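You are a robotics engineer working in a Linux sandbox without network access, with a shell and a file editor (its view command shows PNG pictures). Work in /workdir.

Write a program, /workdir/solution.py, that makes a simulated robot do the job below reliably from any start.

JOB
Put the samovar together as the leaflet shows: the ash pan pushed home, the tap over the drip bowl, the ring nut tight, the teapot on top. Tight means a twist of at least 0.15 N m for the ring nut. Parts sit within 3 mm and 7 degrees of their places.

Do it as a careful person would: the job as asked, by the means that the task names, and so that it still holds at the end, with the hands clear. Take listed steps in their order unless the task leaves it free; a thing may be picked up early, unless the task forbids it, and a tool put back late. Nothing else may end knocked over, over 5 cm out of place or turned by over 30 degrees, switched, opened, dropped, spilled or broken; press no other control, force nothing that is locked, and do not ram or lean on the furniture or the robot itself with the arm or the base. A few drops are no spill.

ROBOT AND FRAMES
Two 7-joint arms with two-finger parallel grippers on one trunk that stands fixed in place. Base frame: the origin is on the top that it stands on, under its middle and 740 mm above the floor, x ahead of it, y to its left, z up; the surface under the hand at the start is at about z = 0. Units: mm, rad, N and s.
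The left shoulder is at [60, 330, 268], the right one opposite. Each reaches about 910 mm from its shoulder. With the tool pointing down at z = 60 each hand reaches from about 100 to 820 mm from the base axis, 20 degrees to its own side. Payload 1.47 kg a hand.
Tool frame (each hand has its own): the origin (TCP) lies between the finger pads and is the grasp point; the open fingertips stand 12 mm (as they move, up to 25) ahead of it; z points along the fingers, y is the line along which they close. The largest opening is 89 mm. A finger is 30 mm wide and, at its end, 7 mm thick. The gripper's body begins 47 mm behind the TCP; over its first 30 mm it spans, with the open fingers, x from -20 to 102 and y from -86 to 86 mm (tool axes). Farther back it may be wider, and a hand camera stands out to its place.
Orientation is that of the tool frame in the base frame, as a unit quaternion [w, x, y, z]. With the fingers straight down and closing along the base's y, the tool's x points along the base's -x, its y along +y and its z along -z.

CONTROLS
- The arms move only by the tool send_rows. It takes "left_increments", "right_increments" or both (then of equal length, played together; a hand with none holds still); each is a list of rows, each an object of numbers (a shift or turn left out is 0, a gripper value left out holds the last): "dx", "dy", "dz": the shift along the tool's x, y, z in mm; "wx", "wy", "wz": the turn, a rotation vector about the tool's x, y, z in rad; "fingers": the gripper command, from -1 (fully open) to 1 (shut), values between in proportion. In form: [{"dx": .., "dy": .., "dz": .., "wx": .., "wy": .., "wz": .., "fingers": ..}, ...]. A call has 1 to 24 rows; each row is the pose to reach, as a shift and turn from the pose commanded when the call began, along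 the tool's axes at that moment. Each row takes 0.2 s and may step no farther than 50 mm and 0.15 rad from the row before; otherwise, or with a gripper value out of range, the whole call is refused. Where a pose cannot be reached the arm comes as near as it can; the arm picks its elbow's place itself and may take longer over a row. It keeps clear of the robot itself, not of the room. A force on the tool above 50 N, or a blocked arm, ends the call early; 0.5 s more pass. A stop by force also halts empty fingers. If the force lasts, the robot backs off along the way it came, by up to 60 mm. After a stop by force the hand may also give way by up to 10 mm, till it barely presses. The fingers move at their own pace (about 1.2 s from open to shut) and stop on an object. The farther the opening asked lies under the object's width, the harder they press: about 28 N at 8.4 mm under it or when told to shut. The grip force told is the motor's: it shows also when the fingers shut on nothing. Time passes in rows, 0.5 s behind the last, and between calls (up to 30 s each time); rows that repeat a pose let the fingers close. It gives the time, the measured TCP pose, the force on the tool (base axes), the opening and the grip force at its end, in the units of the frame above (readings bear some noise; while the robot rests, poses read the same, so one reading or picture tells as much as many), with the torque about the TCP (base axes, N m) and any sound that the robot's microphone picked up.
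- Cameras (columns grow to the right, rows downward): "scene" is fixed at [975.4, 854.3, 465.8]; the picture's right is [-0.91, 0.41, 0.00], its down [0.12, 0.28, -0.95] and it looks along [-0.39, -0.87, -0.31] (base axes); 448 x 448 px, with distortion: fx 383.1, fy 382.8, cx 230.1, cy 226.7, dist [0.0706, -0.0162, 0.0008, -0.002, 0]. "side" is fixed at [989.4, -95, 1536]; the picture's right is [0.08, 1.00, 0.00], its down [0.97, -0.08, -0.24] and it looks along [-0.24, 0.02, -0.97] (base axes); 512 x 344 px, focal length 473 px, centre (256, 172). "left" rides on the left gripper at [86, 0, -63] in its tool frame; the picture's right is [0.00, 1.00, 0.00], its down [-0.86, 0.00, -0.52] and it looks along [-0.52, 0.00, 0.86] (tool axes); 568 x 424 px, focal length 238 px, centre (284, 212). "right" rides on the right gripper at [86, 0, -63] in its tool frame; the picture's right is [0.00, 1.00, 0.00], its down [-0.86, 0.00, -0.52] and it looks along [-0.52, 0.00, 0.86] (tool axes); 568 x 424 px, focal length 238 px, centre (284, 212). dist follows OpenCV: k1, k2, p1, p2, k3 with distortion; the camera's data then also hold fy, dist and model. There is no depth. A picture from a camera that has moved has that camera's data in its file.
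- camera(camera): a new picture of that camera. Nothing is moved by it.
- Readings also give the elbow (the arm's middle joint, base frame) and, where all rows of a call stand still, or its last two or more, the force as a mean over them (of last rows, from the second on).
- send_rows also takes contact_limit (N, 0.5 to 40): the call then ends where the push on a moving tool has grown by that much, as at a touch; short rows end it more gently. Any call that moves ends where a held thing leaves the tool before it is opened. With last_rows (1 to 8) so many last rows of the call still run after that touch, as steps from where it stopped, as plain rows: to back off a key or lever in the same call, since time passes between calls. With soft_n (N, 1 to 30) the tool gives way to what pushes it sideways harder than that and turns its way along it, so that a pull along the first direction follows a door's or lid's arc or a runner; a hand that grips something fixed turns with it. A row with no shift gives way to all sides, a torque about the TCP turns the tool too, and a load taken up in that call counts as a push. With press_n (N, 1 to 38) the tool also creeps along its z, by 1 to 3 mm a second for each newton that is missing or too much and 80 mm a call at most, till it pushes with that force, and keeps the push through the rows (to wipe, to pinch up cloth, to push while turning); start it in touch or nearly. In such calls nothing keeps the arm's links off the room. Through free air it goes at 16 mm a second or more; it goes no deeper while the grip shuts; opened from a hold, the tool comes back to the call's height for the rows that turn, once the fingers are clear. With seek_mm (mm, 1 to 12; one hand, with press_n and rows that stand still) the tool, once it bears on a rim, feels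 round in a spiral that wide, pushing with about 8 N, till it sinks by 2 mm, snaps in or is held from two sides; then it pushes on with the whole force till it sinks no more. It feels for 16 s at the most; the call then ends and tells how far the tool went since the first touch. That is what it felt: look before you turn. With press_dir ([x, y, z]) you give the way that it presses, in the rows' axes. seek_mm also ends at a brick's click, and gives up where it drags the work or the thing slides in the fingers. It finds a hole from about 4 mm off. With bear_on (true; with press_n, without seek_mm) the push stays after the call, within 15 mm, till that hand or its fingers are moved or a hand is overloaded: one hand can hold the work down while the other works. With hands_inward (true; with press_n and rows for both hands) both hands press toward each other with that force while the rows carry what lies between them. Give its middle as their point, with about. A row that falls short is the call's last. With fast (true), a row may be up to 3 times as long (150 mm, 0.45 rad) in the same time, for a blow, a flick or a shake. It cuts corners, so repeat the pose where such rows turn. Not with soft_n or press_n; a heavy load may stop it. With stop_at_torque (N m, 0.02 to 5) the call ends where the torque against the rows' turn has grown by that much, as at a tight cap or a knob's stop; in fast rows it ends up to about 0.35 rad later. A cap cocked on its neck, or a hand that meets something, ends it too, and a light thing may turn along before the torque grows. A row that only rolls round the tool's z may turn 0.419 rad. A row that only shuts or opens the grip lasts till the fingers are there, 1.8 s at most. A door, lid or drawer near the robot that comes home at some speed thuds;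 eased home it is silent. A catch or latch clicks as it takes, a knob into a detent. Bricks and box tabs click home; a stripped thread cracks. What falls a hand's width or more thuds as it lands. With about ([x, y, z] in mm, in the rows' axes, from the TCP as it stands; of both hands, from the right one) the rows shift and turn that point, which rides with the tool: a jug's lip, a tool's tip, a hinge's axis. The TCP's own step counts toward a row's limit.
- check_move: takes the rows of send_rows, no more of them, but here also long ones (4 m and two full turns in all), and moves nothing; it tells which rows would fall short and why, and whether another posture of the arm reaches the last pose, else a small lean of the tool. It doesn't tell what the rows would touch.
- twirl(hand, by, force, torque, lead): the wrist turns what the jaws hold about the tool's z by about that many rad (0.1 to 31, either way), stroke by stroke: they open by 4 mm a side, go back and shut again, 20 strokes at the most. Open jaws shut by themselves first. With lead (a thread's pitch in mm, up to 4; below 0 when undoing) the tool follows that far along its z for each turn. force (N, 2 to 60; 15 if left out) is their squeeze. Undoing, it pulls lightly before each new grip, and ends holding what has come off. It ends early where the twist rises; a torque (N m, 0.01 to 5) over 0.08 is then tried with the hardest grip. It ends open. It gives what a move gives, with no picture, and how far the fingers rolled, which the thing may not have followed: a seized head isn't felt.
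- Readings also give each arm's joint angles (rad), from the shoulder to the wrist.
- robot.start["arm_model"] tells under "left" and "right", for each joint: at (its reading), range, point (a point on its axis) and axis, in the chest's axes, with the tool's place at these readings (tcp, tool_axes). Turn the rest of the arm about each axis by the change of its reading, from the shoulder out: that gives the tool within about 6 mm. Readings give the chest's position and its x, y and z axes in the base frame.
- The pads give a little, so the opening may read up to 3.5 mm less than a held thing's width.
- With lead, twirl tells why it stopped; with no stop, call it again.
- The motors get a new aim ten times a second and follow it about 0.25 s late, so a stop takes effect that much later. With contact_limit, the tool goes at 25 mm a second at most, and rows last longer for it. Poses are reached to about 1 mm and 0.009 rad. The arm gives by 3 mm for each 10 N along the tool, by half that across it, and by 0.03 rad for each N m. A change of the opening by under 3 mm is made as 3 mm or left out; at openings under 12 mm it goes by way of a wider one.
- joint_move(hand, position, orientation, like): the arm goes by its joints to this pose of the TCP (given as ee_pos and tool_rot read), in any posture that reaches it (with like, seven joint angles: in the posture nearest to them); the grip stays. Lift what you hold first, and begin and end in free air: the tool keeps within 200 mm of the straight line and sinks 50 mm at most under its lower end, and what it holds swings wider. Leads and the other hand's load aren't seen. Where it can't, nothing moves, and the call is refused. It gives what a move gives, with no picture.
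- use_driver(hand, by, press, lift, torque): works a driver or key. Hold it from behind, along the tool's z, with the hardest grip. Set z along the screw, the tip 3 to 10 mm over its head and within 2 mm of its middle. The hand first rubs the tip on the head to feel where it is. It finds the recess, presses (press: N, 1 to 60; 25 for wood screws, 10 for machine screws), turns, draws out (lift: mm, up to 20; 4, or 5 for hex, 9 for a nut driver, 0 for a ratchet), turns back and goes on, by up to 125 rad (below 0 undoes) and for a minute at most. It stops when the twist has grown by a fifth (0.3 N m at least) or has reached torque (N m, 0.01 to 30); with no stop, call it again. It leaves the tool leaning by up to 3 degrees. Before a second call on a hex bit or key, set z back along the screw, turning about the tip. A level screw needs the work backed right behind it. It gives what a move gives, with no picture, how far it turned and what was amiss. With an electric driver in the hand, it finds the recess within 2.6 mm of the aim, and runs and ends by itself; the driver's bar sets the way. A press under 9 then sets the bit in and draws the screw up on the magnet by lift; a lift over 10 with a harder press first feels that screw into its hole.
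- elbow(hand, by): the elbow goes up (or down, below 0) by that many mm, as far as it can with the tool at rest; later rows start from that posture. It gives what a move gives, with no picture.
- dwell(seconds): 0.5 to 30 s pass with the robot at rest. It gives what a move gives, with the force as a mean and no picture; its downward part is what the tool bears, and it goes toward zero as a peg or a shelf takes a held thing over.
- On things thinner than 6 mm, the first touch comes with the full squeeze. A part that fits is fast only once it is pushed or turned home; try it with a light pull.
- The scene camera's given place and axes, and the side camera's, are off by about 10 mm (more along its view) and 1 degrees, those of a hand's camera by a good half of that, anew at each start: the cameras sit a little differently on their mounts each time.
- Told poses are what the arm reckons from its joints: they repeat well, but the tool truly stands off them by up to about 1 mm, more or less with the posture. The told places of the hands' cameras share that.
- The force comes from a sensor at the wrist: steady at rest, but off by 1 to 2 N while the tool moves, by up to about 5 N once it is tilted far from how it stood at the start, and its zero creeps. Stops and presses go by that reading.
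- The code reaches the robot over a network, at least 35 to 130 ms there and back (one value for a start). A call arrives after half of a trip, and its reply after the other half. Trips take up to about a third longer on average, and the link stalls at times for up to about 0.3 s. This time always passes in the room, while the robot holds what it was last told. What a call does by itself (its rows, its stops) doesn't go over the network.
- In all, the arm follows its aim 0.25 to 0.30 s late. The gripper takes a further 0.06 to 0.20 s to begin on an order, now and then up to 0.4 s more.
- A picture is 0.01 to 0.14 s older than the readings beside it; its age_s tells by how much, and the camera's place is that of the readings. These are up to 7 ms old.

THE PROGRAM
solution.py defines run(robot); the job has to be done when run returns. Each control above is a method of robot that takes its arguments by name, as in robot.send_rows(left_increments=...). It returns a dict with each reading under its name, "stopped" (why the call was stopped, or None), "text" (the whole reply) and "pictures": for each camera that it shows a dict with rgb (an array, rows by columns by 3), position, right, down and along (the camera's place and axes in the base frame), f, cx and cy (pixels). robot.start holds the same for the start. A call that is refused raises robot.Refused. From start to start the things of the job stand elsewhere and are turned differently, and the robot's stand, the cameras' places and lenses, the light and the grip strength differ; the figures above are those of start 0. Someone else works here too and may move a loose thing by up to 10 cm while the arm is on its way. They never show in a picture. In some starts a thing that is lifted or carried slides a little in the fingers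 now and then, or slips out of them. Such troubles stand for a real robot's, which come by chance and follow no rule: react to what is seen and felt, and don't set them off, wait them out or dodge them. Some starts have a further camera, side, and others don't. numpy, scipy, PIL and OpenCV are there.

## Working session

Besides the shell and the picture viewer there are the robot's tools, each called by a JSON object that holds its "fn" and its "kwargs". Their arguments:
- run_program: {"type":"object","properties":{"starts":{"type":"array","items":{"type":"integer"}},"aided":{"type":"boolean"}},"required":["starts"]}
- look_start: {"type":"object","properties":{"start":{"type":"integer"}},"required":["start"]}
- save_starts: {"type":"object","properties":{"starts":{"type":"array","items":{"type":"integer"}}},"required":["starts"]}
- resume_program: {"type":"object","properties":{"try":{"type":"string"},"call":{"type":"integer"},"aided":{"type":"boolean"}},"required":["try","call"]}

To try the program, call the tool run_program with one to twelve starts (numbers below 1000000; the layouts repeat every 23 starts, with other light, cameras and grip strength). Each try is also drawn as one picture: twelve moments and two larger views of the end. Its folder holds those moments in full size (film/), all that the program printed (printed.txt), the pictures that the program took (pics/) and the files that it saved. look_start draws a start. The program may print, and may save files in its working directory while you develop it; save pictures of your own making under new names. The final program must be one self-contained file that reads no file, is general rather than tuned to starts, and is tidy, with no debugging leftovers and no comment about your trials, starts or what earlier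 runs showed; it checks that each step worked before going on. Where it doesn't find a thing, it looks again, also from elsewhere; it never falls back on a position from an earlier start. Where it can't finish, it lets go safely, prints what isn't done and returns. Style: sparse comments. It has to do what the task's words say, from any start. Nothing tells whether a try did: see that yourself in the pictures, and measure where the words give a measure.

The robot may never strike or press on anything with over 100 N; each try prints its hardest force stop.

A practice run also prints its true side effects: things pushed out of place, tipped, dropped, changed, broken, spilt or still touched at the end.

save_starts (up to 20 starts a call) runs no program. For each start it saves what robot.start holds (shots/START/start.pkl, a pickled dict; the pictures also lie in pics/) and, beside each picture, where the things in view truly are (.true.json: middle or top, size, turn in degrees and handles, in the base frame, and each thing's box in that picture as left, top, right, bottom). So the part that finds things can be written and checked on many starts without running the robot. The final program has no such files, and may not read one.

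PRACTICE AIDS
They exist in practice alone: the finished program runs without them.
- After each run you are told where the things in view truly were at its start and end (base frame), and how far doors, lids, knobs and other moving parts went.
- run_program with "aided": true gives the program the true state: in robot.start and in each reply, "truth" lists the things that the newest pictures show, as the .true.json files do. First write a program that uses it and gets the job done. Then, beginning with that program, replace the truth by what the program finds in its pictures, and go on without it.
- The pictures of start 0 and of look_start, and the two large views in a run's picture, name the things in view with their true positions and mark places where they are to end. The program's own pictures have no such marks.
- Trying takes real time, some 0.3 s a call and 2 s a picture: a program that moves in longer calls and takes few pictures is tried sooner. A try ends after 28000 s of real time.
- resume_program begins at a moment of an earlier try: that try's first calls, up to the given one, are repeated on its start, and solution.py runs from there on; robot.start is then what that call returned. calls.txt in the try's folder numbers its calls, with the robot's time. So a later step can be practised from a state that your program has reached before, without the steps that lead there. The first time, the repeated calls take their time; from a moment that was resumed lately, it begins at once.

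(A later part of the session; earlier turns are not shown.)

```bash
cd /workdir; cat src/h_job.py src/i_job.py
```

```text
# ---------------------------------------------------------------- the table

FREE = 10, 10, 10, .3, .3, .3
LEVEL = 5, 5, .7, .003, .003, .1
SLIDING = 20, 20, .5, .002, .002, .1
WIDE, FINE = (5, 3, 2, 1.3, .8), (1.3, .8)
GOOD, SURE, FOUND = .3, .42, .45
TABLE = 100, 870, -770, 770
# camera place (y toward the hand's own side), heading and pitch
OVERVIEW = [((330, 300, 570), 0, 14), ((440, 130, 470), 180, 25), ((440, 420, 500), -150, 35),
            ((600, 490, 420), -70, 25), ((700, 320, 400), 0, 14), ((700, 90, 400), 0, 14), ((540, 260, 420), 0, 27)]


def around(p, x, y):
    return p[0] - x, p[0] + x, p[1] - y, p[1] + y


class Station:
    """The robot and what it knows of the table: moving about and finding things."""

    def __init__(self, robot):
        self.robot = robot
        self.hands = [Hand(robot, name) for name in HANDS]
        self.base, self.parts = make_parts()
        self.tank, self.nut = (part for part in self.parts if part.name in ('samovar tank', 'ring nut'))
        self.board, self.leaflet, self.stand = make_fixtures()
        self.unseen = Part('unseen', Shape(200, air=[box(170, 850, -700, 700, 0, 275)]), margin=0)
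        self.unseen.pose, self.doubts = np.eye(4), set()
        self.plan = Planner(self.hands, [self.unseen, self.board, self.leaflet, self.stand, self.base] + self.parts)

    def assembly(self):
        return [self.base] + [part for part in self.parts if part.placed]

    def loose(self):
        return [part for part in self.parts if not part.placed]

    # moving

    def go(self, hand, q):
        path = self.plan.route(hand, q)
        if path is None:
            raise Setback('no clear way for the arm')
        for stop in path:
            start = hand.q
            arrived = hand.jump(stop)
            hand.check_grip()
            if not arrived:
                hand.blocked.append(hand.arm.balls(hand.q)[0])
                hand.jump(start)
                raise Setback('the arm was stopped on its way')

    def approach(self, hand, T):
        """Bring the hand to where a straight move leads to the pose."""
        q, ok = hand.arm.solve(backed(T, BACK), hand.arm.solve(T)[0])
        if not ok[0]:
            raise Setback('out of reach')
        self.go(self.use(hand), q[0])

    def park(self, hand):
        if hand.from_rest() > 20:
            self.go(hand, hand.rest)

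    def use(self, hand):
        self.park(self.hands[hand is self.hands[0]])
        return hand

    def hand_at_work(self):
        return max(self.hands, key=Hand.from_rest)

    def hand_near(self, p):
        return self.use(min(self.hands, key=lambda hand: norm(hand.arm.shoulder - p)))

    @contextmanager
    def as_if_parked(self):
        actual = [(hand.q, hand.pose) for hand in self.hands]
        for hand in self.hands:
            hand.q, hand.pose = hand.rest, hand.arm.pose(hand.rest)[0]
        try:
            yield
        finally:
            for hand, state in zip(self.hands, actual):
                hand.q, hand.pose = state

    # seeing

    def overview(self, hand):
        """Pictures of the hand's half of the table from high up."""
        side, pictures = np.sign(hand.arm.shoulder[1]), [hand.picture()]
        for (x, y, z), heading, pitch in OVERVIEW:
            R = hand_axes(side * rad(heading), rad(pitch))
            q, ok = hand.arm.solve([frame([x, side * y, z + lift] - R @ MOUNT[:3, 3], R) for lift in (0, 70, 140)])
            ok &= self.plan.room(self.use(hand), q, hand.width, self.plan.known()).min(1) > 5
            if ok.any():
                self.go(hand, q[ok.argmax()])
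                pictures.append(hand.picture())
        return pictures

    def views_at(self, hand, target, distance, count, part=None, besides=()):
        views, eyes = [], [view.eye for view in besides]
        while len(views) < count and len(eyes) < len(besides) + count + 2:
            for more in (0, 60, 130):
                cost, q = self.plan.viewpoint(hand, target, distance + more, part, eyes)
                if cost < 8:
                    break
            if not np.isfinite(cost):
                break
            eyes.append(apply(hand.arm.pose(q)[0], MOUNT[:3, 3]))
            with suppress(Setback):
                self.go(hand, q)
                views.append(hand.look())
        return views

    def views_of(self, part, hand, besides=()):
        return self.views_at(hand, apply(part.pose, part.sight), 130 + 1.3 * part.shape.radius, 2, part, besides)

    def refit(self, part, views, give=FREE, start=None, **options):
        start = part.pose if start is None else start
        M, match = fit([(part.shape, start)], views, bodies(self.plan.known(part, self.board)), give, **options)
        T = M @ start
        return T @ upright((0, 0, 0), (yaw_of(start) - yaw_of(T)) * (part.turns == ROUND)), match

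    def settle(self, part, views, start):
        """The best fit of a loose part near that pose, stood level where it nearly is."""
        fits = (self.refit(part, views, start=T) for T in [start] + variants(part, start, self.board))
        T, match = max(fits, key=lambda fitted: fitted[1] - (part.lowest(fitted[0]) < -10))
        floor = 12 * (T[2, 3] > 6)
        if tilt_of(T) < .07 and abs(T[2, 3] - floor) < 5.5:
            T, match = self.refit(part, views, LEVEL, upright([*T[:2, 3], floor], yaw_of(T)), blurs=FINE)
            T = upright([*T[:2, 3], floor], yaw_of(T))
        elif tilt_of(T) > FALLEN and part.shape.radius < 100:
            foot = min(apply(inv(self.board.pose) @ T, part.shape.skin), key=lambda p: p[2])
            T = raised(T, np.clip(12 * within(foot, self.board.shape.bounds, 0) - foot[2], -4, 4))
        return T, match

    # finding

    def find_fixtures(self, views, tops):
        board, leaflet = self.board, self.leaflet
        ways = [upright((0, 0, 0), rad(yaw)) for yaw in np.arange(-9, 10, 1.5)]
        T, match = best_fit(self.refit(board, views, SLIDING, T, blurs=WIDE[:-1])
                            for _, T in islice(scan(board.shape, ways, tops, (400, 750, -350, 350)), 4))
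        if match < .2:
            raise Setback('the board was not found')
        board.pose = upright(T[:3, 3] * [1, 1, 0], yaw_of(T))
        self.stand.pose = board.pose @ frame(self.stand.at)
        for sheet in islice(sloping_sheets(matched_points(views)), 3):
            T, match = best_fit(self.refit(leaflet, views, (8, 8, 5, .03, .03, .03), T, blurs=WIDE[:-1])
                                for T in leaflet_poses(leaflet.shape, *sheet))
            if match > .35 or len(sheet[0]) > 80:
                leaflet.pose = T
                break

    def rated(self, part, views, tops, area, fallen=False):
        """(rating, pose) at the likeliest places that no other thing takes up."""
        others, peaks, rough, found = self.plan.known(part, self.board, self.stand), [], [], []
        for ways in stances(part, fallen):
            peaks += islice((peak for peak in islice(scan(part.shape, ways, tops, area), 25)
                             if not any(overlaps(part, peak[1], other) for other in others)), 8)
        for _, T in sorted(peaks, key=lambda peak: -peak[0])[:30]:
            if near := nearest_views(views, apply(T, part.shape.centre), 4):
                rough.append((*self.refit(part, near, start=T, blurs=WIDE[1 - fallen:3]), near))
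        for T, _, near in sorted(rough, key=lambda fitted: -fitted[1])[:5]:
            T, match = self.settle(part, near, T)
            if -4 < part.lowest(T) < 20:
                found.append((match + .3 * colour_match(part.shape, T, near), T))
        return found

    def find(self, parts, views, tops, area):
        """Give the parts the poses that fit best, the big ones first and no two in one place."""
        for part in parts:
            part.pose = None
        big = sorted((part for part in parts if part.shape.radius > 60), key=lambda part: -part.shape.radius)
        ratings = {}
        for group in [[part] for part in big] + [[part for part in parts if part not in big]]:
            for part, (rating, T) in zip(group, shared_out(group, [self.rated(p, views, tops, area) for p in group])):
                part.pose, ratings[part] = T if rating > FOUND else None, rating
        for part in parts:
            if ratings[part] < .6 and part is not self.base:
                for rating, T in self.rated(part, views, tops, area, fallen=True):
                    if rating > max(ratings[part], FOUND) + .05:
                        part.pose, ratings[part] = T, rating
            part.lost = part.pose is None

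    def survey(self):
        """Look over the whole table and find all that is loose; the first time also how the cameras sit."""
        views, first = [], self.board.pose is None
        for hand in self.hands:
            hand.grip(WIDEST)
            self.park(hand)
        for hand in self.hands:
            pictures = self.overview(hand)
            if first:
                hand.calibrate(pictures)
            views += [hand.view(picture) for picture in pictures]
        self.interpret(views, first)

    def interpret(self, views, first):
        tops, self.unseen.pose = [TopView(view) for view in views], None
        try:
            if first:
                self.find_fixtures(views, tops)
            missing = [self.base] * (first or self.base.lost) + self.loose()
            self.find(missing, views, tops, around(self.board.pose[:3, 3], 260, 560) if first else TABLE)
        finally:
            self.unseen.pose = np.eye(4) if self.base.pose is None else None

    def search(self, part):
        """Look for a lost part near where it was."""
        if part.pose is not None:
            p = part.centre() * [1, 1, 0] + 30 * UP
            views = self.views_at(self.hand_near(p), p, 260 + part.shape.radius, 3, part)
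            self.find([part], views, [TopView(view) for view in views], around(p, 150, 150))

    def inspect(self, part, hand):
        views = self.views_of(part, hand)
        T, match = self.settle(part, views, part.pose)
        if match < SURE:
            raise part.missed('is not where it was')
        part.pose = T
        return views


# ---------------------------------------------------------------- the job

HELD = 1.2, 1.2, .4, .05, .05, .05
SLID = 2.5, 2.5, 2.5, .08, .08, .08
STANDING = 3, 3, .3, .002, .002, .01
SEATED = 3, 3, .4, .004, .004, .1
LEVEL_NUDGES = [(x, 0) for x in (0, 1.7, -1.7, 3.2, -3.2, .8, -.8)]
NUDGES = [(0, 0), (1.8, 0), (-1.2, 1.5), (-1, -1.7), (0, 0), (1.2, 2.5), (-3, 0), (1.5, -2.5)]
TRIES = 5
TIGHT = .2


def apart(A, B):
    return norm(A[:3, 3] - B[:3, 3]), norm(turn_of(A[:3, :3] @ B[:3, :3].T))


def levelled(M, p):
    """The level motion that takes the point p across the table as M does."""
    spin = upright((0, 0, 0), yaw_of(M))
    return shifted(spin, (apply(M, p) - apply(spin, p)) * [1, 1, 0])


class Job(Station):
    """Taking, putting and checking the parts."""

    # taking

    def choose(self, part, place, entry):
        with self.as_if_parked():
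            choice = self.plan.transfer(part, place, entry)
        if choice is None:
            raise Setback(f'no grip for the {part.name}')
        return choice

    def take(self, part, place, entry):
        """Grasp the part with a grip that suits the place; returns the hand."""
        views = self.inspect(part, self.use(self.choose(part, place, entry)[0]))
        hand, T, grip = self.choose(part, place, entry)
        self.approach(hand, T)
        hand.grip(part.opening)
        view = hand.look()
        pose, match = self.settle(part, views + [view], part.pose)
        fresh = self.refit(part, [view], (1, 1, 1, .02, .02, .02), pose, blurs=FINE)[1]
        planned, T = T, pose @ inv(part.pose) @ T
        if min(match, fresh) < GOOD or np.any(np.greater(apart(T, planned), (4, .15))):
            raise Setback(f'the {part.name} has moved')
        part.pose = pose
        self.grasp(part, hand, T, grip)
        return hand

    def fetch(self, part, place, entry):
        hand = self.take(part, place, entry)
        for height, pace in (15, 5), (45, 12):
            hand.move(raised(hand.pose, height), pace)
            hand.check_grip()
        self.check_load(hand, hand.look())
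        return hand

    def grasp(self, part, hand, T, grip):
        part.tried.append(T[:3, :3])
        if not (hand.move(backed(T, 35), contact_limit=8) and hand.move(T, 5, contact_limit=6)):
            hand.move(backed(T, BACK))
            raise Setback(f'the fingers met something at the {part.name}')
        hand.grip(min(part.widths) - part.squeeze)
        misfit = abs(hand.width + 1.5 - np.array(part.widths))
        grip = upright((0, 0, 0), misfit.argmin() * np.pi / 2) @ grip
        if misfit.min() > 3.5:
            hand.grip(part.opening)
            hand.move(backed(T, BACK))
            raise Setback(f'the grip missed the {part.name}')
        hand.load, hand.hold, hand.held, hand.bumped = part, hand.width, inv(hand.pose) @ T @ inv(grip), False
        hand.held[1, 3] -= (hand.held @ grip)[1, 3]

    def check_load(self, hand, view):
        """Update how the load sits in the fingers."""
        hand.check_grip()
        part = hand.load
        expected = len(view.outline(part.shape, hand.load_pose())[0]) + 1

        def fitted(start, give=SLID):
            T, match = self.refit(part, [view], give, start, blurs=WIDE)
            return T, match * min(1.15 * len(view.outline(part.shape, T)[0]) / expected, 1)

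        T, match = fitted(hand.load_pose(), HELD)
        for _ in range(2):
            slid = best_fit(map(fitted, hand.slides(T)))
            if slid[1] <= 1.135 * match:
                break
            T, match = slid
        if match < .25:
            raise Setback(f'the {part.name} has shifted in the fingers')
        hand.held, part.pose, view.load = inv(hand.pose) @ T, T, [(part.shape, T)]

    # putting

    def carry(self, hand, place, entry):
        """Bring the load over the start of its way in; returns the pose it is to get."""
        twins, cost = self.plan.puts(hand, hand.load, place, entry, inv(hand.held)[None])
        T = twins @ inv(hand.held)
        q, _ = hand.arm.solve(shifted(T, standoff(entry, HOVER)), hand.arm.solve(T)[0])
        cost = cost[:, 0] + .3 * abs(q - hand.q).max(1)
        if not np.isfinite(cost.min()):
            raise Setback(f'the {hand.load.name} cannot be put with this grip')
        self.go(hand, q[cost.argmin()])
        return twins[cost.argmin()]

    def sight(self, part, views, focus):
        """The correction to the pose of the samovar, without the part, that these views give near `focus`."""
        group = [other for other in self.assembly() if other is not part]
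        others = [other for other in self.plan.known(self.board, *group) if other is not part or part.placed]
        M, match = fit(bodies(group), views, bodies(others), STANDING, focus=focus)
        if match < .15 and part.shape.radius < 75:
< truncated lines 337-352 >
...        left = hand.load_pose()[:3, 3] - goal[:3, 3]
            step = min(left @ way + beyond, reach) * way + level * (reach > 12) * (left[2] - 1) * UP
            if not hand.bring(shifted(hand.load_pose(), -step), pace, contact_limit=limit, soft_n=1.5):
                break
            if left @ way + beyond <= reach:
                break
        return (hand.load_pose()[:3, 3] - goal[:3, 3]) @ way

    def feed(self, hand, goal, seen, entry, start, views):
        """Put the load in from `start` on its way to the goal; where it sticks, try again beside that."""
        part, way = hand.load, unit(entry)
        for nudge in NUDGES if way[2] else LEVEL_NUDGES:
            hand.bring(shifted(seen, standoff(start, 3) + goal[:3, :2] @ nudge), 4, contact_limit=5)
            short = self.advance(hand, seen, way)
            if short < part.short:
                hand.let_go()
                return
            start = min(short + 3, norm(entry)) * way
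            hand.bring(shifted(hand.load_pose(), (norm(start) + 5 - short) * way), 4, contact_limit=8)
            seen = self.sight_in(hand, goal, entry, views)
        if hand.bring(shifted(hand.load_pose(), entry - start), 10, contact_limit=10):
            hand.bring(shifted(seen, standoff(entry, HOVER)), 8, contact_limit=8)
            raise Setback(f'the {part.name} will not go in')
        hand.let_go()

    @contextmanager
    def placing(self, hand):
        """What leaves the fingers on its way in counts as placed until a look says otherwise."""
        part, part.placed = hand.load, False
        try:
            yield
        except Setback:
            if hand.load:
                raise
        part.count_placed()

    def insert(self, hand):
        place, entry = hand.load.lead_in()
        seen = goal = self.carry(hand, place, entry)
        views = []
        with self.placing(hand):
            for gap in (HOVER, 8):
                hand.bring(shifted(seen, standoff(entry, gap)), 8, contact_limit=8)
                seen = self.sight_in(hand, goal, entry, views)
            self.feed(hand, goal, seen, entry, entry, views)

    def set_down(self, hand, spot):
        goal = self.carry(hand, raised(spot, 8), 0 * UP)
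        with suppress(Setback):
            self.check_load(hand, hand.look())
        if hand.load and hand.bring(goal, 8, contact_limit=6):
            hand.bring(raised(goal, -13), 3, contact_limit=5)
        if hand.load:
            hand.let_go()

    def put_away(self, hand):
        """Get rid of the load: on a free spot if there is one, else on what lies below."""
        part, grip = hand.load, inv(hand.held)[None]
        spots = (T for T in islice(self.plan.free_spots(part, self.board, self.base.pose[:3, 3]), 80)
                 if np.isfinite(self.plan.puts(hand, part, raised(T, 8), 0 * UP, grip)[1]).any())
        for spot in islice(spots, 3):
            with suppress(Setback):
                self.set_down(hand, spot)
            if not hand.load:
                return
        hand.move(raised(hand.pose, -part.lowest(hand.load_pose())), 10, contact_limit=5)
        hand.let_go().lost = True

    # checking

    def shift_samovar(self, M):
        for part in self.assembly():
            part.pose = M @ part.pose

    def own_edges(self, part, views):
        """How clearly those edges of a placed part show that the parts below it don't account for."""
        below, found = bodies(other for other in self.assembly() if other is not part), [0]
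        for view in views:
            p, tangent, _ = view.outline(part.shape, part.pose, below)
            behind = [view.outline(*body, below[:k] + below[k + 1:])[0] for k, body in enumerate(below)]
            own = cdist(view.project(p), view.project(np.concatenate(behind))).min(1, initial=np.inf) > 3.5
            found += list(view.edges(p[own], tangent[own], 1.3)[2]) if own.any() else []
        return np.mean(found)

    def measure(self, part, views):
        """Add to the views of a placed part; tells whether it sits as it should."""
        views += self.views_of(part, self.hand_at_work(), views)
        focus = part.centre()
        M = self.sight(part, views, focus)
        self.shift_samovar(M)
        home, entry = part.seated(), part.home()[:3, :3] @ part.entry
        part.pose, match = self.refit(part, views, SEATED, home)
        starts = [home]
        if match < SURE:
            starts += [shifted(home, s * unit(entry)) for s in np.arange(12, norm(entry) + 9, 12)]
            starts += [shifted(home, entry) @ frame(R=turn(ring_points(.4, 0, a))) for a in np.arange(5) * 1.26]
        T, loose_match = best_fit(self.refit(part, views, FREE, start) for start in starts)
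        if loose_match > match + .08 and T[2, 3] > home[2, 3] - 3.5:
            part.pose, match = T, loose_match
        present = match > GOOD and self.own_edges(part, views) > part.plain
        self.shift_samovar(levelled(M, focus) @ inv(M))
        if not present:
            raise part.missed('is not in its place')
        distance, angle = apart(part.pose, part.nearest_home())
        return distance < part.leeway and angle < rad(4.5)

    def sits_well(self, part):
        views = []
        return self.measure(part, views) or self.measure(part, views)

    def adjust(self, part):
        """Take a part that sits badly and put it right."""
        part.suit_grips()
        hand, T, grip = self.choose(part, part.pose, 0 * UP)
        self.approach(hand, T)
        hand.grip(part.opening)
        goal, entry = raised(part.nearest_home(), part.drop), part.lead_in()[1]
        depth = max((part.pose[:3, 3] - goal[:3, 3]) @ unit(entry), 0)
        self.grasp(part, hand, T, grip)
        with self.placing(hand):
            hand.bring(raised(hand.load_pose(), 2), 2, contact_limit=12)
            self.feed(hand, goal, goal, entry, depth * unit(entry), [])

    def confirm(self, part):
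        self.doubts.discard(part.name)
        for _ in range(2):
            if self.sits_well(part):
                return
            distance, angle = apart(part.pose, part.nearest_home())
            if part.fin and distance < part.leeway and tilt_of(part.pose) < .08:
                self.square_up(part)
            elif norm(part.entry) < 60 and angle > .3:
                part.placed = False
                raise Setback(f'the {part.name} sits askew')
            else:
                (self.tighten if part is self.nut else self.adjust)(part)
        if not self.sits_well(part):
            if apart(part.pose, part.nearest_home())[0] > 5:
                raise Setback(f'the {part.name} will not sit in its place')
            self.doubts.add(part.name)

    def easiest(self, T, width, target):
        """The (hand, tool pose) that gets most easily to one of the poses with that opening, or None."""
        legs = [(backed(T, d), width, self.plan.known()) for d in APPROACH]
        with self.as_if_parked():
            cost = np.array([self.plan.rate(hand, legs, target)[0] for hand in self.hands])
        return (self.hands[cost.min(1).argmin()], T[cost.min(0).argmin()]) if np.isfinite(cost.min()) else None

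    def square_up(self, part):
        """Turn a part that pivots freely to its place by closing the fingers on its fin."""
        poses, width, opening = part.fin
        choice = self.easiest(part.home() @ poses, opening, part)
        if choice:
            hand, T = choice
            self.approach(hand, T)
            hand.grip(opening)
            M = self.sight(part, [hand.look()], T[:3, 3])
            if hand.move(levelled(M, T[:3, 3]) @ T, 8, contact_limit=5):
                hand.grip(width - 3)
                hand.grip(opening)
            hand.back_off()

    def nut_grip(self):
        nut = self.nut
        return self.easiest(nut.home() @ pinches((0, 0, 11), 12, nut.width, range(0, 360, 30), [0]), nut.opening, nut)

    def tighten(self, nut):
        choice = self.nut_grip()
        if choice is None:
            raise Setback('the ring nut is out of reach')
        hand, T = choice
        self.approach(hand, T)
        hand.grip(nut.width + 12)
        try:
            view = hand.look()
            nut.pose = raised(nut.home(), 6)
            M = self.sight(nut, [view], nut.centre())
            hand.move(M @ T, 8, contact_limit=6)
            hand.grip(nut.width - 4)
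            if abs(hand.width - nut.width + 1) > 2.5:
                raise nut.missed('is not on the chimney')
            if not any(hand.twirl(TIGHT + .05) and hand.resists(nut.width, TIGHT) for _ in range(6)):
                raise Setback('the ring nut will not get tight')
        finally:
            hand.grip(nut.width + 12)
            hand.back_off()
        nut.pose = nut.home()

    # making way

    def buildable(self):
        """Whether each part in turn could be put on the base where it stands."""
        poses, passed = [part.pose for part in self.parts], True
        for part in self.parts:
            part.pose = None
            part.suit_grips()
        for part in self.parts:
            passed = passed and self.plan.can_put(part) and (part is not self.nut or self.nut_grip())
            part.pose, part.placed = part.home(), True
        for part, pose in zip(self.parts, poses):
            part.pose, part.placed = pose, False
            part.suit_grips()
        return passed

    def hindrances(self, part):
        """Things whose moving would help the part to its place, each with the test that its new spot has to pass."""
        plan, loose = self.plan, [p for p in self.loose() if p is not part and p.pose is not None]
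        bare, direct = len(self.assembly()) == 1, lambda: plan.transfer(part, *part.lead_in())
        if bare and not self.buildable():
            stuck = self.base
            yield stuck, lambda: plan.can_put(part) and self.buildable()
            yield stuck, self.buildable
        elif direct():
            return
        else:
            stuck = part
            yield part, direct if tilt_of(part.pose) < UPTURNED else lambda: True
            for test in direct, lambda: plan.can_put(part) and plan.can_take(part):
                blockers = plan.blockers(test, loose)
                for stuck in blockers[::-1]:
                    yield stuck, partial(plan.without, [p for p in blockers if p is not stuck], test)
            if bare:
                yield self.base, lambda: direct() and self.buildable()
        for other in sorted(loose, key=stuck.distance):
            if 0 < stuck.distance(other) < 220:
                yield other, lambda: min(other.distance(stuck), other.distance(self.base)) > 220
        raise Setback(f'the {part.name} is out of reach')

    def spot_for(self, part, wanted):
        """A free spot that the part can be brought to and where the test `wanted` passes, or None."""
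        takes, pose = [self.plan.takes(hand, part) for hand in self.hands], part.pose
        for spot in islice(self.plan.free_spots(part, self.board, self.base.pose[:3, 3]), 80):
            if self.plan.transfer(part, spot, 0 * UP, takes):
                part.pose = spot
                suits, part.pose = wanted(), pose
                if suits:
                    return spot
        return None

    def set_aside(self, part, spot):
        if part.heavy:
            hand = self.take(part, spot, 0 * UP)
            hand.bring(spot, 4, contact_limit=25)
            hand.let_go()
        else:
            hand = self.fetch(part, spot, 0 * UP)
            self.set_down(hand, spot)
        part.tried = []
        self.inspect(part, hand)
        part.suit_grips()

    def make_way(self, part):
        """Move what keeps the part from going straight to its place."""
        for _ in range(6):
            try:
                with self.as_if_parked():
                    moves = ((thing, self.spot_for(thing, wanted)) for thing, wanted in self.hindrances(part))
                    move = next((move for move in moves if move[1] is not None), None)
            except Setback:
                self.inspect(part, self.hand_near(part.centre()))
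                raise
            if move is None:
                return
            self.set_aside(*move)

    # the steps

    def locate(self, part, due=False):
        """Find a lost part: near where it was, on the samovar if it is due there, or anywhere."""
        self.search(part)
        if part.lost and due:
            part.pose = part.home()
            part.count_placed()
            with suppress(Setback):
                self.measure(part, [])
        if part.lost:
            part.pose = None
            self.survey()
        if part.lost:
            raise Setback(f'the {part.name} was not found')

    def recover(self, wanted):
        """Empty the hands and find what has been lost."""
        for hand in self.hands:
            if hand.load:
                self.put_away(hand)
        if self.base.lost:
            placed = self.assembly()[1:]
            for part in placed:
                part.pose = None
            self.locate(self.base)
            for part in placed:
                part.pose = part.home()
        for part in self.loose():
            if part.lost and (part is wanted or part.pose is not None):
                self.locate(part, part is wanted)

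    def mount(self, part):
        self.recover(part)
        for other in self.loose():
            other.suit_grips()
        if not part.placed:
            self.make_way(part)
            self.insert(self.fetch(part, *part.lead_in()))
        if part is self.nut:
            self.tighten(part)
        self.confirm(part)
        if part is self.tank and abs(yaw_of(inv(part.home()) @ part.pose)) > .015:
            self.square_up(part)
            self.confirm(part)
        for hand in self.hands:
            hand.blocked.clear()

    def finish(self):
        for hand in self.hands:
            if hand.load:
                self.put_away(hand)
        for hand in self.hands:
            with suppress(Setback):
                self.park(hand)


def persist(step, *args):
    """Repeat the step after a setback, till the same one has come too often."""
    met = []
    while True:
        try:
            return step(*args)
        except Setback as setback:
            met.append(str(setback))
            if met.count(met[-1]) == TRIES:
                raise


def run(robot):
    job = Job(robot)
    # what lies open is looked at once more at the end, as the later steps shake it
    steps = job.parts + [part for part in job.parts if part.exposed]
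    try:
        persist(job.survey)
        while steps:
            persist(job.mount, steps[0])
            steps.pop(0)
    except Setback as setback:
        left = [part.name for part in job.parts if part is steps[0] or not part.placed]
        print(f'Stopped: {setback}. Not done: {", ".join(left)}.')
    job.finish()
    for name in job.doubts:
        print(f'In doubt: the {name} sits a little off its place.')
```

```bash
cd /workdir; cat src/f_plan.py src/g_hand.py
```

```text
# ---------------------------------------------------------------- planning

ROOMY = 35.
BACK = 70
APPROACH = 0, 15, 32, 50, BACK
HOVER = 22
SAG = 3.5


def carried(T, balls):
    return np.einsum('nab,kb->nka', T[:, :3, :3], balls[:, :3]) + T[:, None, :3, 3]


def backed(T, distance):
    return shifted(T, -distance * T[..., :3, 2])


def raised(T, height):
    return shifted(T, height * UP)


def standoff(entry, gap):
    """The offset that stands off the start of a way in by that gap."""
    return entry + gap * (UP + unit(entry * [1, 1, 0]))


def strain(q):
    """How near postures come to stretched, singular or limited ones."""
    return (6 * (1 - q[..., 3]).clip(0) + .25 * abs(q[..., 4]) + 5 * (.4 - abs(q[..., 5])).clip(0)
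            + .05 * abs(q[..., 6]) + 4 * (abs(q[..., 6]) - 2.45).clip(0))


def clearance(p, r, thing):
    """How far each set of balls keeps from the thing."""
    local, far = apply(inv(thing.pose), p), ROOMY + thing.margin
    near, gap = within(local, thing.shape.bounds, r + far), np.full(p.shape[:2], far)
    if near.any():
        radii = np.broadcast_to(r, near.shape)[near]
        gap[near] = thing.shape.distance(local[near], radii + far) - radii
    return gap.min(1)


def shortest_path(cost):
    """The nodes from 0 to 1; none if there is no way."""
    length, previous = dijkstra(cost, indices=1, return_predecessors=True)
    path = [0] if np.isfinite(length[0]) else []
    while path and path[-1] != 1:
        path.append(previous[path[-1]])
    return path


class Planner:
    """Chooses grips, viewpoints and paths that keep clear of everything whose pose is known."""

    def __init__(self, hands, things):
        self.hands, self.things, self.ignored = hands, things, []

    def known(self, *but):
        return [t for t in self.things if t.pose is not None and t not in (*but, *self.ignored)]

    def room(self, hand, q, width, things, target=None, load=None):
        """For each posture its spare room to the other arm, the table, postures found blocked and each thing."""
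        T, grip, links = hand.arm.pose(q), gripper_balls(width), hand.arm.balls(q)
        p, r = np.concatenate([links, carried(T, grip)], 1), np.r_[hand.arm.radii, grip[:, 3]]
        other = self.hands[hand is self.hands[0]]
        p2 = np.r_[other.arm.balls(other.q)[0], apply(other.pose, [(20, 0, -70), (0, 0, -20)])]
        gaps = [(norm(p[:, r > 15, None] - p2, axis=3) - r[r > 15, None] - np.r_[other.arm.radii, 95, 65])
                .min((1, 2)) - 20, (p[..., 2] - r - np.where(r > 15, 24, 0)).min(1)]
        gaps += [norm(links - stuck, axis=2).max(1) - 25 for stuck in hand.blocked]
        if load:
            p, r = np.concatenate([p, carried(T @ hand.held, load.balls)], 1), np.r_[r, load.balls[:, 3]]
        gaps += [clearance(p, r, t) - (-1 if t is target else 1 if t.placed else t.margin) for t in things]
        return np.array(gaps).T.clip(None, ROOMY)

    def rate(self, hand, legs, target=None):
        """Costs of alternative ways through legs of (poses, width, things); also the postures at the first leg."""
        first, ok = hand.arm.solve(legs[0][0])
        live = np.flatnonzero(ok)
        q, worst = first[live], np.zeros(len(live))
        for T, width, things in legs:
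            if len(live):
                step, ok = hand.arm.solve(T[live], q)
                gaps = self.room(hand, step, width, things, target)
                ok &= (abs(step - q).max(1) < 1.2) & (gaps.min(1) > (-SAG if hand.load else 0))
                worst = np.maximum(worst, strain(step) + (6 / (gaps.clip(0) + 3) - 6 / (ROOMY + 3)).sum(1))
                live, q, worst = live[ok], step[ok], worst[ok]
        cost = np.full(len(first), np.inf)
        cost[live] = worst
        return cost, first

    def rate_takes(self, hand, part, T):
        legs = [(backed(T, d), part.opening, self.known()) for d in APPROACH]
        return self.rate(hand, legs + [(raised(T, z), part.width, self.known(part)) for z in (25, 60)], part)[0]

    def rate_puts(self, hand, part, T, entry):
        things = self.known(part)
        legs = [(backed(T, d), part.width + 10, things) for d in (0, 20, 45, BACK)]
        legs += [(shifted(T, t * entry), part.width, things) for t in np.arange(1, 0, -25 / (norm(entry) + 1))[::-1]]
        return self.rate(hand, legs + [(shifted(T, standoff(entry, HOVER)), part.width, things)])[0]

    def takes(self, hand, part):
        """Tool poses (turn, grip) that take the part where it lies, and their costs."""
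        turned = np.concatenate([part.twins(part.pose @ upright((0, 0, 0), a), part.spins) for a in part.play])
        T = turned[:, None] @ part.grips
        cost = self.rate_takes(hand, part, T.reshape(-1, 4, 4)).reshape(T.shape[:2])
        for R in part.tried:
            cost += .7 * ((T[..., :3, :3] * R).sum((2, 3)) > 2.8)
        return T, cost + part.awkwardness() + 8 * abs(part.play).repeat(part.spins)[:, None]

    def puts(self, hand, part, place, entry, grips):
        """The part's poses at `place` (twin), and the costs (twin, grip) of putting it there."""
        twins = part.twins(place, part.spins)
        T = twins[:, None] @ grips
        cost = self.rate_puts(hand, part, T.reshape(-1, 4, 4), entry).reshape(T.shape[:2])
        swept = np.concatenate([carried(shifted(twins, d), part.balls) for d in (0, entry, standoff(entry, HOVER))], 1)
        for thing in self.known(part) if entry.any() else ():
            if thing.on and not thing.placed:
                cost[clearance(swept, 2, thing) < 1] = np.inf
        return twins, cost

    def drags(self, hand, part, place, grips):
        """For each grip the cost of dragging the part straight to `place`."""
        way, things = np.array([between(part.pose, place, t) for t in np.linspace(0, 1, 13)]), self.known(part)
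        if min(clearance(carried(raised(way, 10), part.balls), 2, thing).min() for thing in things) < 6:
            return np.inf
        return self.rate(hand, [(T @ grips, part.width, things) for T in way])[0]

    def can_take(self, part):
        return any(np.isfinite(self.takes(hand, part)[1]).any() for hand in self.hands)

    def can_put(self, part):
        return any(np.isfinite(self.puts(hand, part, *part.lead_in(), part.grips)[1]).any() for hand in self.hands)

    def transfer(self, part, place, entry, takes=None):
        """The best (hand, tool pose, grip) that takes the part so that it can be put at `place`, or None."""
        best, least = None, np.inf
        for hand, (T, cost) in zip(self.hands, takes or [self.takes(hand, part) for hand in self.hands]):
            usable = np.isfinite(cost).any(0)
            if usable.any():
                cost = cost[:, usable] + self.puts(hand, part, place, entry, part.grips[usable])[1].min(0)
                if part.heavy and np.isfinite(cost.min()):
                    cost += self.drags(hand, part, place, part.grips[usable])
                if cost.min() < least:
                    i, j = np.unravel_index(cost.argmin(), cost.shape)
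                    best, least = (hand, T[:, usable][i, j], part.grips[usable][j]), cost.min()
        return best

    def without(self, things, test):
        self.ignored = things
        passed, self.ignored = test(), []
        return passed

    def blockers(self, test, suspects):
        """The fewest and smallest suspects that have to go for the test to pass; none if that isn't enough."""
        if not self.without(suspects, test):
            return []
        for part in sorted(suspects, key=lambda part: -part.shape.radius):
            rest = [p for p in suspects if p is not part]
            if self.without(rest, test):
                suspects = rest
        return suspects

    def free_spots(self, part, board, shunned):
        """Free poses on the board, the likeliest first: level, or on its side for a part that stands on its head."""
        cell, corner = 4, board.shape.bounds[0, :2] - 120
        size = (-2 * corner / cell).astype(int)

        def cells(p):
            return tuple(np.moveaxis(((p[..., :2] - corner) / cell).astype(int).clip(0, size - 1), -1, 0))

        back, free = inv(board.pose), np.ones(size, np.uint8)
        for thing in self.known(part, board):
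            cv2.fillConvexPoly(free, cv2.convexHull(np.int32(cells(apply(back @ thing.pose, thing.shape.skin))).T
                                                    [:, ::-1].copy()), 0)
        space = cell * cv2.distanceTransform(free, cv2.DIST_L2, 5)
        tilt, (x, y, top) = tilt_of(part.pose), board.shape.bounds[1] - 3
        stance = resting(part.shape, about_y(.44 * tilt), 0) if tilt > UPTURNED else np.eye(4)
        yaws = np.arange(0, 360, 30 if part.turns < ROUND or tilt > UPTURNED else 360)
        T = np.array([upright((a, b, top), rad(yaw)) for a in np.arange(-x, x, 20) for b in np.arange(-y, y, 20)
                      for yaw in yaws]) @ stance
        foot = carried(T, part.balls[part.balls[:, 2] < 5])
        T = T[(abs(foot[..., :2]) < [x - 8, y - 8]).all((1, 2))]
        gap = space[cells(carried(T, part.balls))].min(1)
        T, gap = board.pose @ T[gap > 12], gap[gap > 12]
        p = T[:, :2, 3]
        cost = (150 / gap.clip(0, 50) + (200 - norm(p - shunned[:2], axis=1)).clip(0) / 25
                + (norm(p, axis=1) - 620).clip(0) / 40 + norm(p - part.pose[:2, 3], axis=1) / 200)
        while len(T):
            spot = T[cost.argmin()]
            yield spot
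            unlike = (norm(T[:, :2, 3] - spot[:2, 3], axis=1) > 50) | (T[:, :2, 1] @ spot[:2, 1] < .8)
            T, cost = T[unlike], cost[unlike]

    def viewpoint(self, hand, target, distance, part=None, besides=()):
        """The cheapest (cost, posture) for a picture of the target from a direction unlike `besides`."""
        R = np.array([hand_axes(rad(h), rad(p)) for h in range(0, 360, 30) for p in (-12, 3, 18, 45, 60, 72)])
        sight = R @ unit(MOUNT[:3, :3] @ [0, -.15, 1])
        eye = target - distance * sight
        T = np.array([frame(e - r @ MOUNT[:3, 3], r) for e, r in zip(eye, R)])
        q, ok = hand.arm.solve(T)
        cost = strain(q) + .4 * abs(q - hand.q).max(1) + 6 * (sight[:, 2] + .85).clip(0)
        for other in besides:
            cost += 30 * (sight @ unit(target - other) - .78).clip(0)
        for thing in self.known(part):
            back = inv(thing.pose)
            for k in np.flatnonzero(ok):
                spots = target + 20 * ring_points(1, 0, np.arange(5) * 1.26) - 25 * sight[k]
                cost[k] += 5 * thing.shape.hides(apply(back, spots), apply(back, eye[k])).mean()
        ok[ok] = self.room(hand, q[ok], hand.width, self.known()).min(1) > 16
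        cost[~ok] = np.inf
        return cost.min(), q[cost.argmin()]

    def route(self, hand, goal):
        """Postures that lead to the goal by straight moves of the joints, or None."""
        things, (start, end) = self.known(hand.load), hand.arm.pose([hand.q, goal])
        stops, seeds = [], []
        for T, q in (start, hand.q), (end, goal):
            inward = unit((hand.arm.shoulder - T[:3, 3]) * [1, 1, 0])
            ways = [lift * UP + pull * inward for lift, pull in product((70, 150, 250, 360), (0, 90, 200))]
            ways += [lift * UP - back * T[:3, 2] for lift, back in product((0, 100), (60, 130))]
            ways += list(ring_points(65, 25, np.arange(6) * np.pi / 3))
            stops += [shifted(T, way) for way in ways]
            seeds += [q] * len(ways)
        long_way = -2 * np.pi * np.sign(yaw_of(end @ inv(start)))
        for t, height, swing in product((.17, .33, .5, .67, .83), (300, 440), (0, long_way)):
            T = between(start, end, t)
            inward = unit((hand.arm.shoulder - T[:3, 3]) * [1, 1, 0])
            stops.append(frame([*(T[:3, 3] + 70 * inward)[:2], height], about_z(t * swing) @ T[:3, :3]))
            seeds.append(hand.q + t * (goal - hand.q))
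        q, ok = hand.arm.solve(stops, np.array(seeds))
        nodes = np.r_[[hand.q, goal, hand.rest], q[ok & (np.array(stops)[:, 2, 3] < 700)]]
        spare = self.room(hand, nodes, hand.width, things, load=hand.load).min(1)
        for gap, lean in (ROOMY - 1, .4), (15, .4), (7, 1):
            cost = 1 + abs(nodes[:, None] - nodes).max(2) + .1 * norm(nodes[:, None] - nodes, axis=2)
            blocked = np.r_[False, False, spare[2:] < gap]
            cost[blocked], cost[:, blocked] = np.inf, np.inf
            while path := shortest_path(cost):
                for a, b in zip(path, path[1:]):
                    if not self.passable(hand, nodes[a], nodes[b], spare[[a, b]], things, gap, lean):
                        cost[a, b] = cost[b, a] = np.inf
                        break
                else:
                    return nodes[path[1:]]
        return None

    def passable(self, hand, a, b, spare, things, gap, lean):
        t = np.linspace(0, 1, int(25 * abs(b - a).sum() ** .7) + 6)[:, None]
        q = a + t * (b - a)
        T = hand.arm.pose(q)
        p = T[:, :3, 3]
        stray = norm(p - p[0] - t * (p[-1] - p[0]), axis=1).max()
        if stray > 170 or p[:, 2].min() < min(p[[0, -1], 2]) - 35 or p[:, 0].min() < min(230, *p[[0, -1], 0]) - 1:
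            return False
        if hand.load:
            tilt = np.arccos((T @ hand.held)[:, 2, 2].clip(-1, 1))
            if tilt.max() > max(tilt[[0, -1]]) + lean:
                return False
        need = np.min([gap + 0 * t[:, 0], spare[0] - 1 + .25 * norm(p - p[0], axis=1),
                       spare[1] - 1 + .25 * norm(p - p[-1], axis=1)], 0)
        return bool((self.room(hand, q, hand.width, things, load=hand.load).min(1) >= need).all())


# ---------------------------------------------------------------- hands

# edges of one open finger in the tool frame: from, to, samples, dark side
FINGER_EDGES = [((-13.3, -44.35, 3.9), (-13.3, -44.35, -23.2), 14, 1),
                ((3.1, -44.35, 9.85), (-12.8, -44.35, 9.85), 8, 1),
                ((16.23, -48.8, 9.68), (16.23, -47.2, 9.68), 3, 1),
                ((17.22, -50.89, 8.75), (17.22, -51.1, -4.9), 5, -1),
                ((9.63, -57.62, -9.65), (9.52, -57.81, -26.05), 9, -1),
                ((9.61, -63.87, -35.18), (10.31, -73.06, -45.17), 10, -1)]


def best_fit(fits):
    return max(fits, key=lambda found: found[1], default=(None, 0))


def dark_edges(grey, u, n, reach):
    """Where the picture rises from dark most steeply across the pixels u, and whether it does so clearly."""
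    offset, i = np.arange(-reach - 1, reach + 1.1, .5), np.arange(len(u))
    profile = sample(grey, u[:, None] + offset[:, None] * n[:, None])
    rise = profile[:, 2:] - profile[:, :-2]
    k = (rise * np.exp(-(profile[:, :-2] - 90).clip(0) / 30))[:, 1:-1].argmax(1) + 1
    k = (k + (rise[i, k + 1] > rise[i, k])).clip(1, rise.shape[1] - 2)
    a, b, c = rise[i, k - 1], rise[i, k], rise[i, k + 1]
    peak = offset[k + 1] + .25 * ((c - a) / np.maximum(2 * b - a - c, 1e-3)).clip(-2, 2)
    return u + n * peak[:, None], (b > 8) & (b >= a) & (b >= c) & (u[:, 1] < len(grey) - 4)


def camera_mount(pictures):
    """The hand camera's true pose on the gripper, from pictures of the open fingers."""
    edges = [(np.add(a, t * np.subtract(b, a)) * [1, m, 1], np.subtract(b, a) * [1, m, 1] / 100, dark * m)
             for a, b, count, dark in FINGER_EDGES for m in (1, -1) for t in spread(count, 1)]
    p, tangent, dark = map(np.array, zip(*edges))
    focal, middle = pictures[0]['f'], np.array([pictures[0]['cx'], pictures[0]['cy']]) - .5
    greys = [blur(picture['rgb'].astype(np.float32).mean(2), .6) for picture in pictures]
    shade = blur(np.median(greys, 0), 1.5)

    def mount(x):
        return MOUNT @ frame(x[:3], turn(x[3:6] / 100))

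    def project(x, points):
        c = apply(inv(mount(x)), points)
        return c[:, :2] / c[:, 2:] * focal + middle

    def outward(x):
        u = project(x, p)
        return u, across(u, project(x, p + tangent)) * dark[:, None]

    def stands_out(x):
        u, n = outward(x)
        inner, outer = sample(shade, u - 4 * n), sample(shade, u + 4 * n)
        return np.mean((outer - inner) / (outer + inner + 10) * (outer > 0))

    def refined(x):
        for reach in (10, 6, 4, 2.5, 2):
            u, n = outward(x)
            found, sure = map(np.array, zip(*(dark_edges(grey, u, n, reach) for grey in greys)))
            k = np.nonzero(sure)[1]
            result = least_squares(lambda x: np.r_[((project(x, p)[k] - found[sure]) * n[k]).sum(1) + x[6],
                                                   x * [.05, .05, .03, .5, .5, .5, 3]],
                                   x, loss='soft_l1' if reach > 3 else 'cauchy', f_scale=reach / 8)
            x = result.x
        return mount(x), (abs(result.fun) < .6).sum()

    sideways = np.linspace(-16, 16, 21)
    guesses = [np.r_[shift, 0, 0, 0, 0] for shift in product(sideways, sideways, np.linspace(-32, 32, 33))]
    return best_fit(map(refined, sorted(guesses, key=stands_out)[-8:]))[0]


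def tool_pose(picture):
    u, _, v = np.linalg.svd(np.transpose([picture['right'], picture['down'], picture['along']]))
    return frame(picture['position'], u @ v) @ inv(MOUNT)


class Hand:
    """One arm with its gripper and camera. `load` is the part it holds, `held` that part's pose in the tool."""

    def __init__(self, robot, name):
        self.robot, self.name = robot, name
        chest = frame(robot.start['chest position'], np.transpose(robot.start['chest axes']))
        self.arm = Arm(robot.start['arm_model'][name], chest)
        self.mount, self.offsets = MOUNT, []
        self.load, self.held, self.hold, self.bumped = None, None, 0, False
        spot = self.arm.shoulder + [250, np.copysign(130, self.arm.shoulder[1]), 250]
        self.rest, self.blocked = self.arm.solve(frame(spot, hand_axes(0, 0)))[0][0], []
        self.read(robot.start)
        self.aim = self.pose[:3, :3]

    def read(self, reply):
        w, x, y, z = reply[self.name + '_tool_rot']
        self.pose = frame(reply[self.name + '_ee_pos'], Rotation.from_quat([x, y, z, w]).as_matrix())
        self.q, self.force = np.array(reply[self.name + '_joint angles']), np.array(reply[self.name + '_force'])
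        self.width = min(max(reply[self.name + '_width'], 0), WIDEST)
        return reply

    def rows(self, rows, **options):
        return self.read(self.robot.send_rows(**{self.name + '_increments': rows}, **options))

    def move(self, T, pace=20, **options):
        """Go straight to the pose; tells whether it got there unstopped."""
        shift = self.aim.T @ (T[:3, 3] - self.pose[:3, 3])
        twist = self.aim.T @ turn_of(T[:3, :3] @ self.pose[:3, :3].T)
        count = int(min(max(norm(shift) / pace, norm(twist) / .08), 22)) + 1
        keys = 'dx', 'dy', 'dz', 'wx', 'wy', 'wz'
        rows = [dict(zip(keys, (np.r_[shift, twist] * (k + 1) / count).tolist())) for k in range(count)]
        stopped = self.rows(rows + rows[-1:], **options)['stopped']
        self.aim = self.aim @ turn(twist)
        if stopped or norm(turn_of(self.aim.T @ self.pose[:3, :3])) > .03:
            self.aim = self.pose[:3, :3]
        return not stopped

    def bring(self, T, pace, **options):
        """Move the load straight to the pose; tells whether it got there unstopped."""
        arrived = self.move(T @ inv(self.held), pace, **options)
        self.bumped |= not arrived
        self.check_grip()
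        return arrived

    def load_pose(self):
        return self.pose @ self.held

    def slides(self, T):
        """Poses that the load may have taken from T by swinging or sliding between the pads."""
        p, tip = apply(inv(self.pose) @ T, self.load.shape.skin), fingertip(self.width)
        off = norm(p - np.c_[p[:, 0].clip(-14, 14), np.sign(p[:, 1]) * self.width / 2, p[:, 2].clip(tip - 30, tip)],
                   axis=1)
        pinch = apply(self.pose, p[off < off.min() + 2].mean(0) * [1, 0, 1])
        droop = np.cross(UP, apply(T, self.load.shape.centre) - pinch)
        swings = [0 * UP] + [angle * unit(droop) for angle in (.15, .3, .48) if norm(droop) > 20]
        moves = list(product(swings, (0, 6, 13)))[1:]
        if self.load.shape.radius > 100:
            moves += [(angle * self.pose[:3, 1] + sag * unit(droop), 3)
                      for angle, sag in product((-.45, -.3, -.15, .15, .3, .45), (0, .1))]
        elif self.bumped:
            moves += [(angle * self.pose[:3, 1], 0) for angle in (-.65, -.42, -.2, .2, .42, .65)]
            moves += [(angle * T[:3, 2], 0) for angle in (-.2, .2) if self.load.turns < ROUND]
        return [frame(pinch - sunk * UP, turn(swing)) @ frame(-pinch) @ T for swing, sunk in moves]

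    def from_rest(self):
        return norm((self.pose - self.arm.pose(self.rest)[0])[:3, 3])

    def jump(self, q):
        """Go to the posture by a straight move of the joints; tells whether it got there unstopped."""
        T = self.arm.pose(q)[0]
        x, y, z, w = Rotation.from_matrix(T[:3, :3]).as_quat().tolist()
        try:
            reply = self.read(self.robot.joint_move(hand=self.name, position=T[:3, 3].tolist(),
                                                    orientation=[w, x, y, z], like=q.tolist()))
        except self.robot.Refused:
            steps = np.linspace(self.q, q, int(4 * abs(q - self.q).max()) + 3)[1:]
            return all(self.move(step, 35) for step in self.arm.pose(steps))
        self.aim = self.pose[:3, :3] if reply['stopped'] else T[:3, :3]
        return not reply['stopped']

    def grip(self, width):
        self.rows([{'fingers': float(np.clip(1 - 2 * width / WIDEST, -1, 1))}] * 2)

    def twirl(self, torque):
        """Screw on what is between the fingers; tells whether it came to a stop."""
        reply = self.read(self.robot.twirl(hand=self.name, by=12, force=20, torque=torque, lead=3))
        self.aim = self.pose[:3, :3]
        return 'twist' in (reply['stopped'] or '')

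    def resists(self, width, torque):
        """Whether what is between the fingers withstands that twist."""
        self.grip(width - 10)
        reply = self.rows([{'wz': .02 * k} for k in range(1, 13)], stop_at_torque=torque)
        self.grip(width + 8)
        self.aim = self.pose[:3, :3]
        return 'torque' in (reply['stopped'] or '')

    def check_grip(self):
        if self.load and self.width < self.hold - 3:
            raise self.let_go().missed('slipped out')

    def let_go(self):
        part, self.load = self.load, None
        part.pose = self.load_pose()
        self.grip(part.width + 10)
        self.back_off()
        return part

    def back_off(self):
        self.move(backed(self.pose, 25), 8)
        self.move(backed(self.pose, BACK - 25))

    def picture(self):
        picture = self.robot.camera(camera=self.name)['pictures'][self.name]
        self.offsets.append(apply(inv(tool_pose(picture)), self.pose[:3, 3]))
        self.pose = self.pose_in(picture)
        return picture

    def pose_in(self, picture):
        """The tool's pose by the picture's data, less their steady offset from the arm's readings."""
        return tool_pose(picture) @ frame(np.median(self.offsets, 0))

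    def view(self, picture):
        pose = self.pose_in(picture)
        return View(picture, pose @ self.mount, [apply(pose, c) for c in gripper_corners(self.width)])

    def calibrate(self, pictures):
        """Find the camera's mount by the fingers, then turn it about them till the pictures agree with each other."""
        self.mount = by_fingers = camera_mount(pictures)
        poses = np.array([self.pose_in(picture) for picture in pictures])
        numbers, rays = like_spots([self.view(picture) for picture in pictures])

        def mount(x):
            return frame(R=turn(x / 100)) @ by_fingers

        def misses(x, k):
            return np.r_[240 * crossings(poses @ mount(x), numbers[:, k], rays[:, k])[1] / reach[k], x]

        x = np.zeros(3)
        for slack in (4, 2, 1):
            _, miss, reach, cross = crossings(poses @ mount(x), numbers, rays)
            x = least_squares(misses, x, args=[cross & (abs(miss) < slack * reach / 80)], loss='cauchy',
                              f_scale=slack / 2).x
        self.mount = mount(x)

    def look(self):
        return self.view(self.picture())
```

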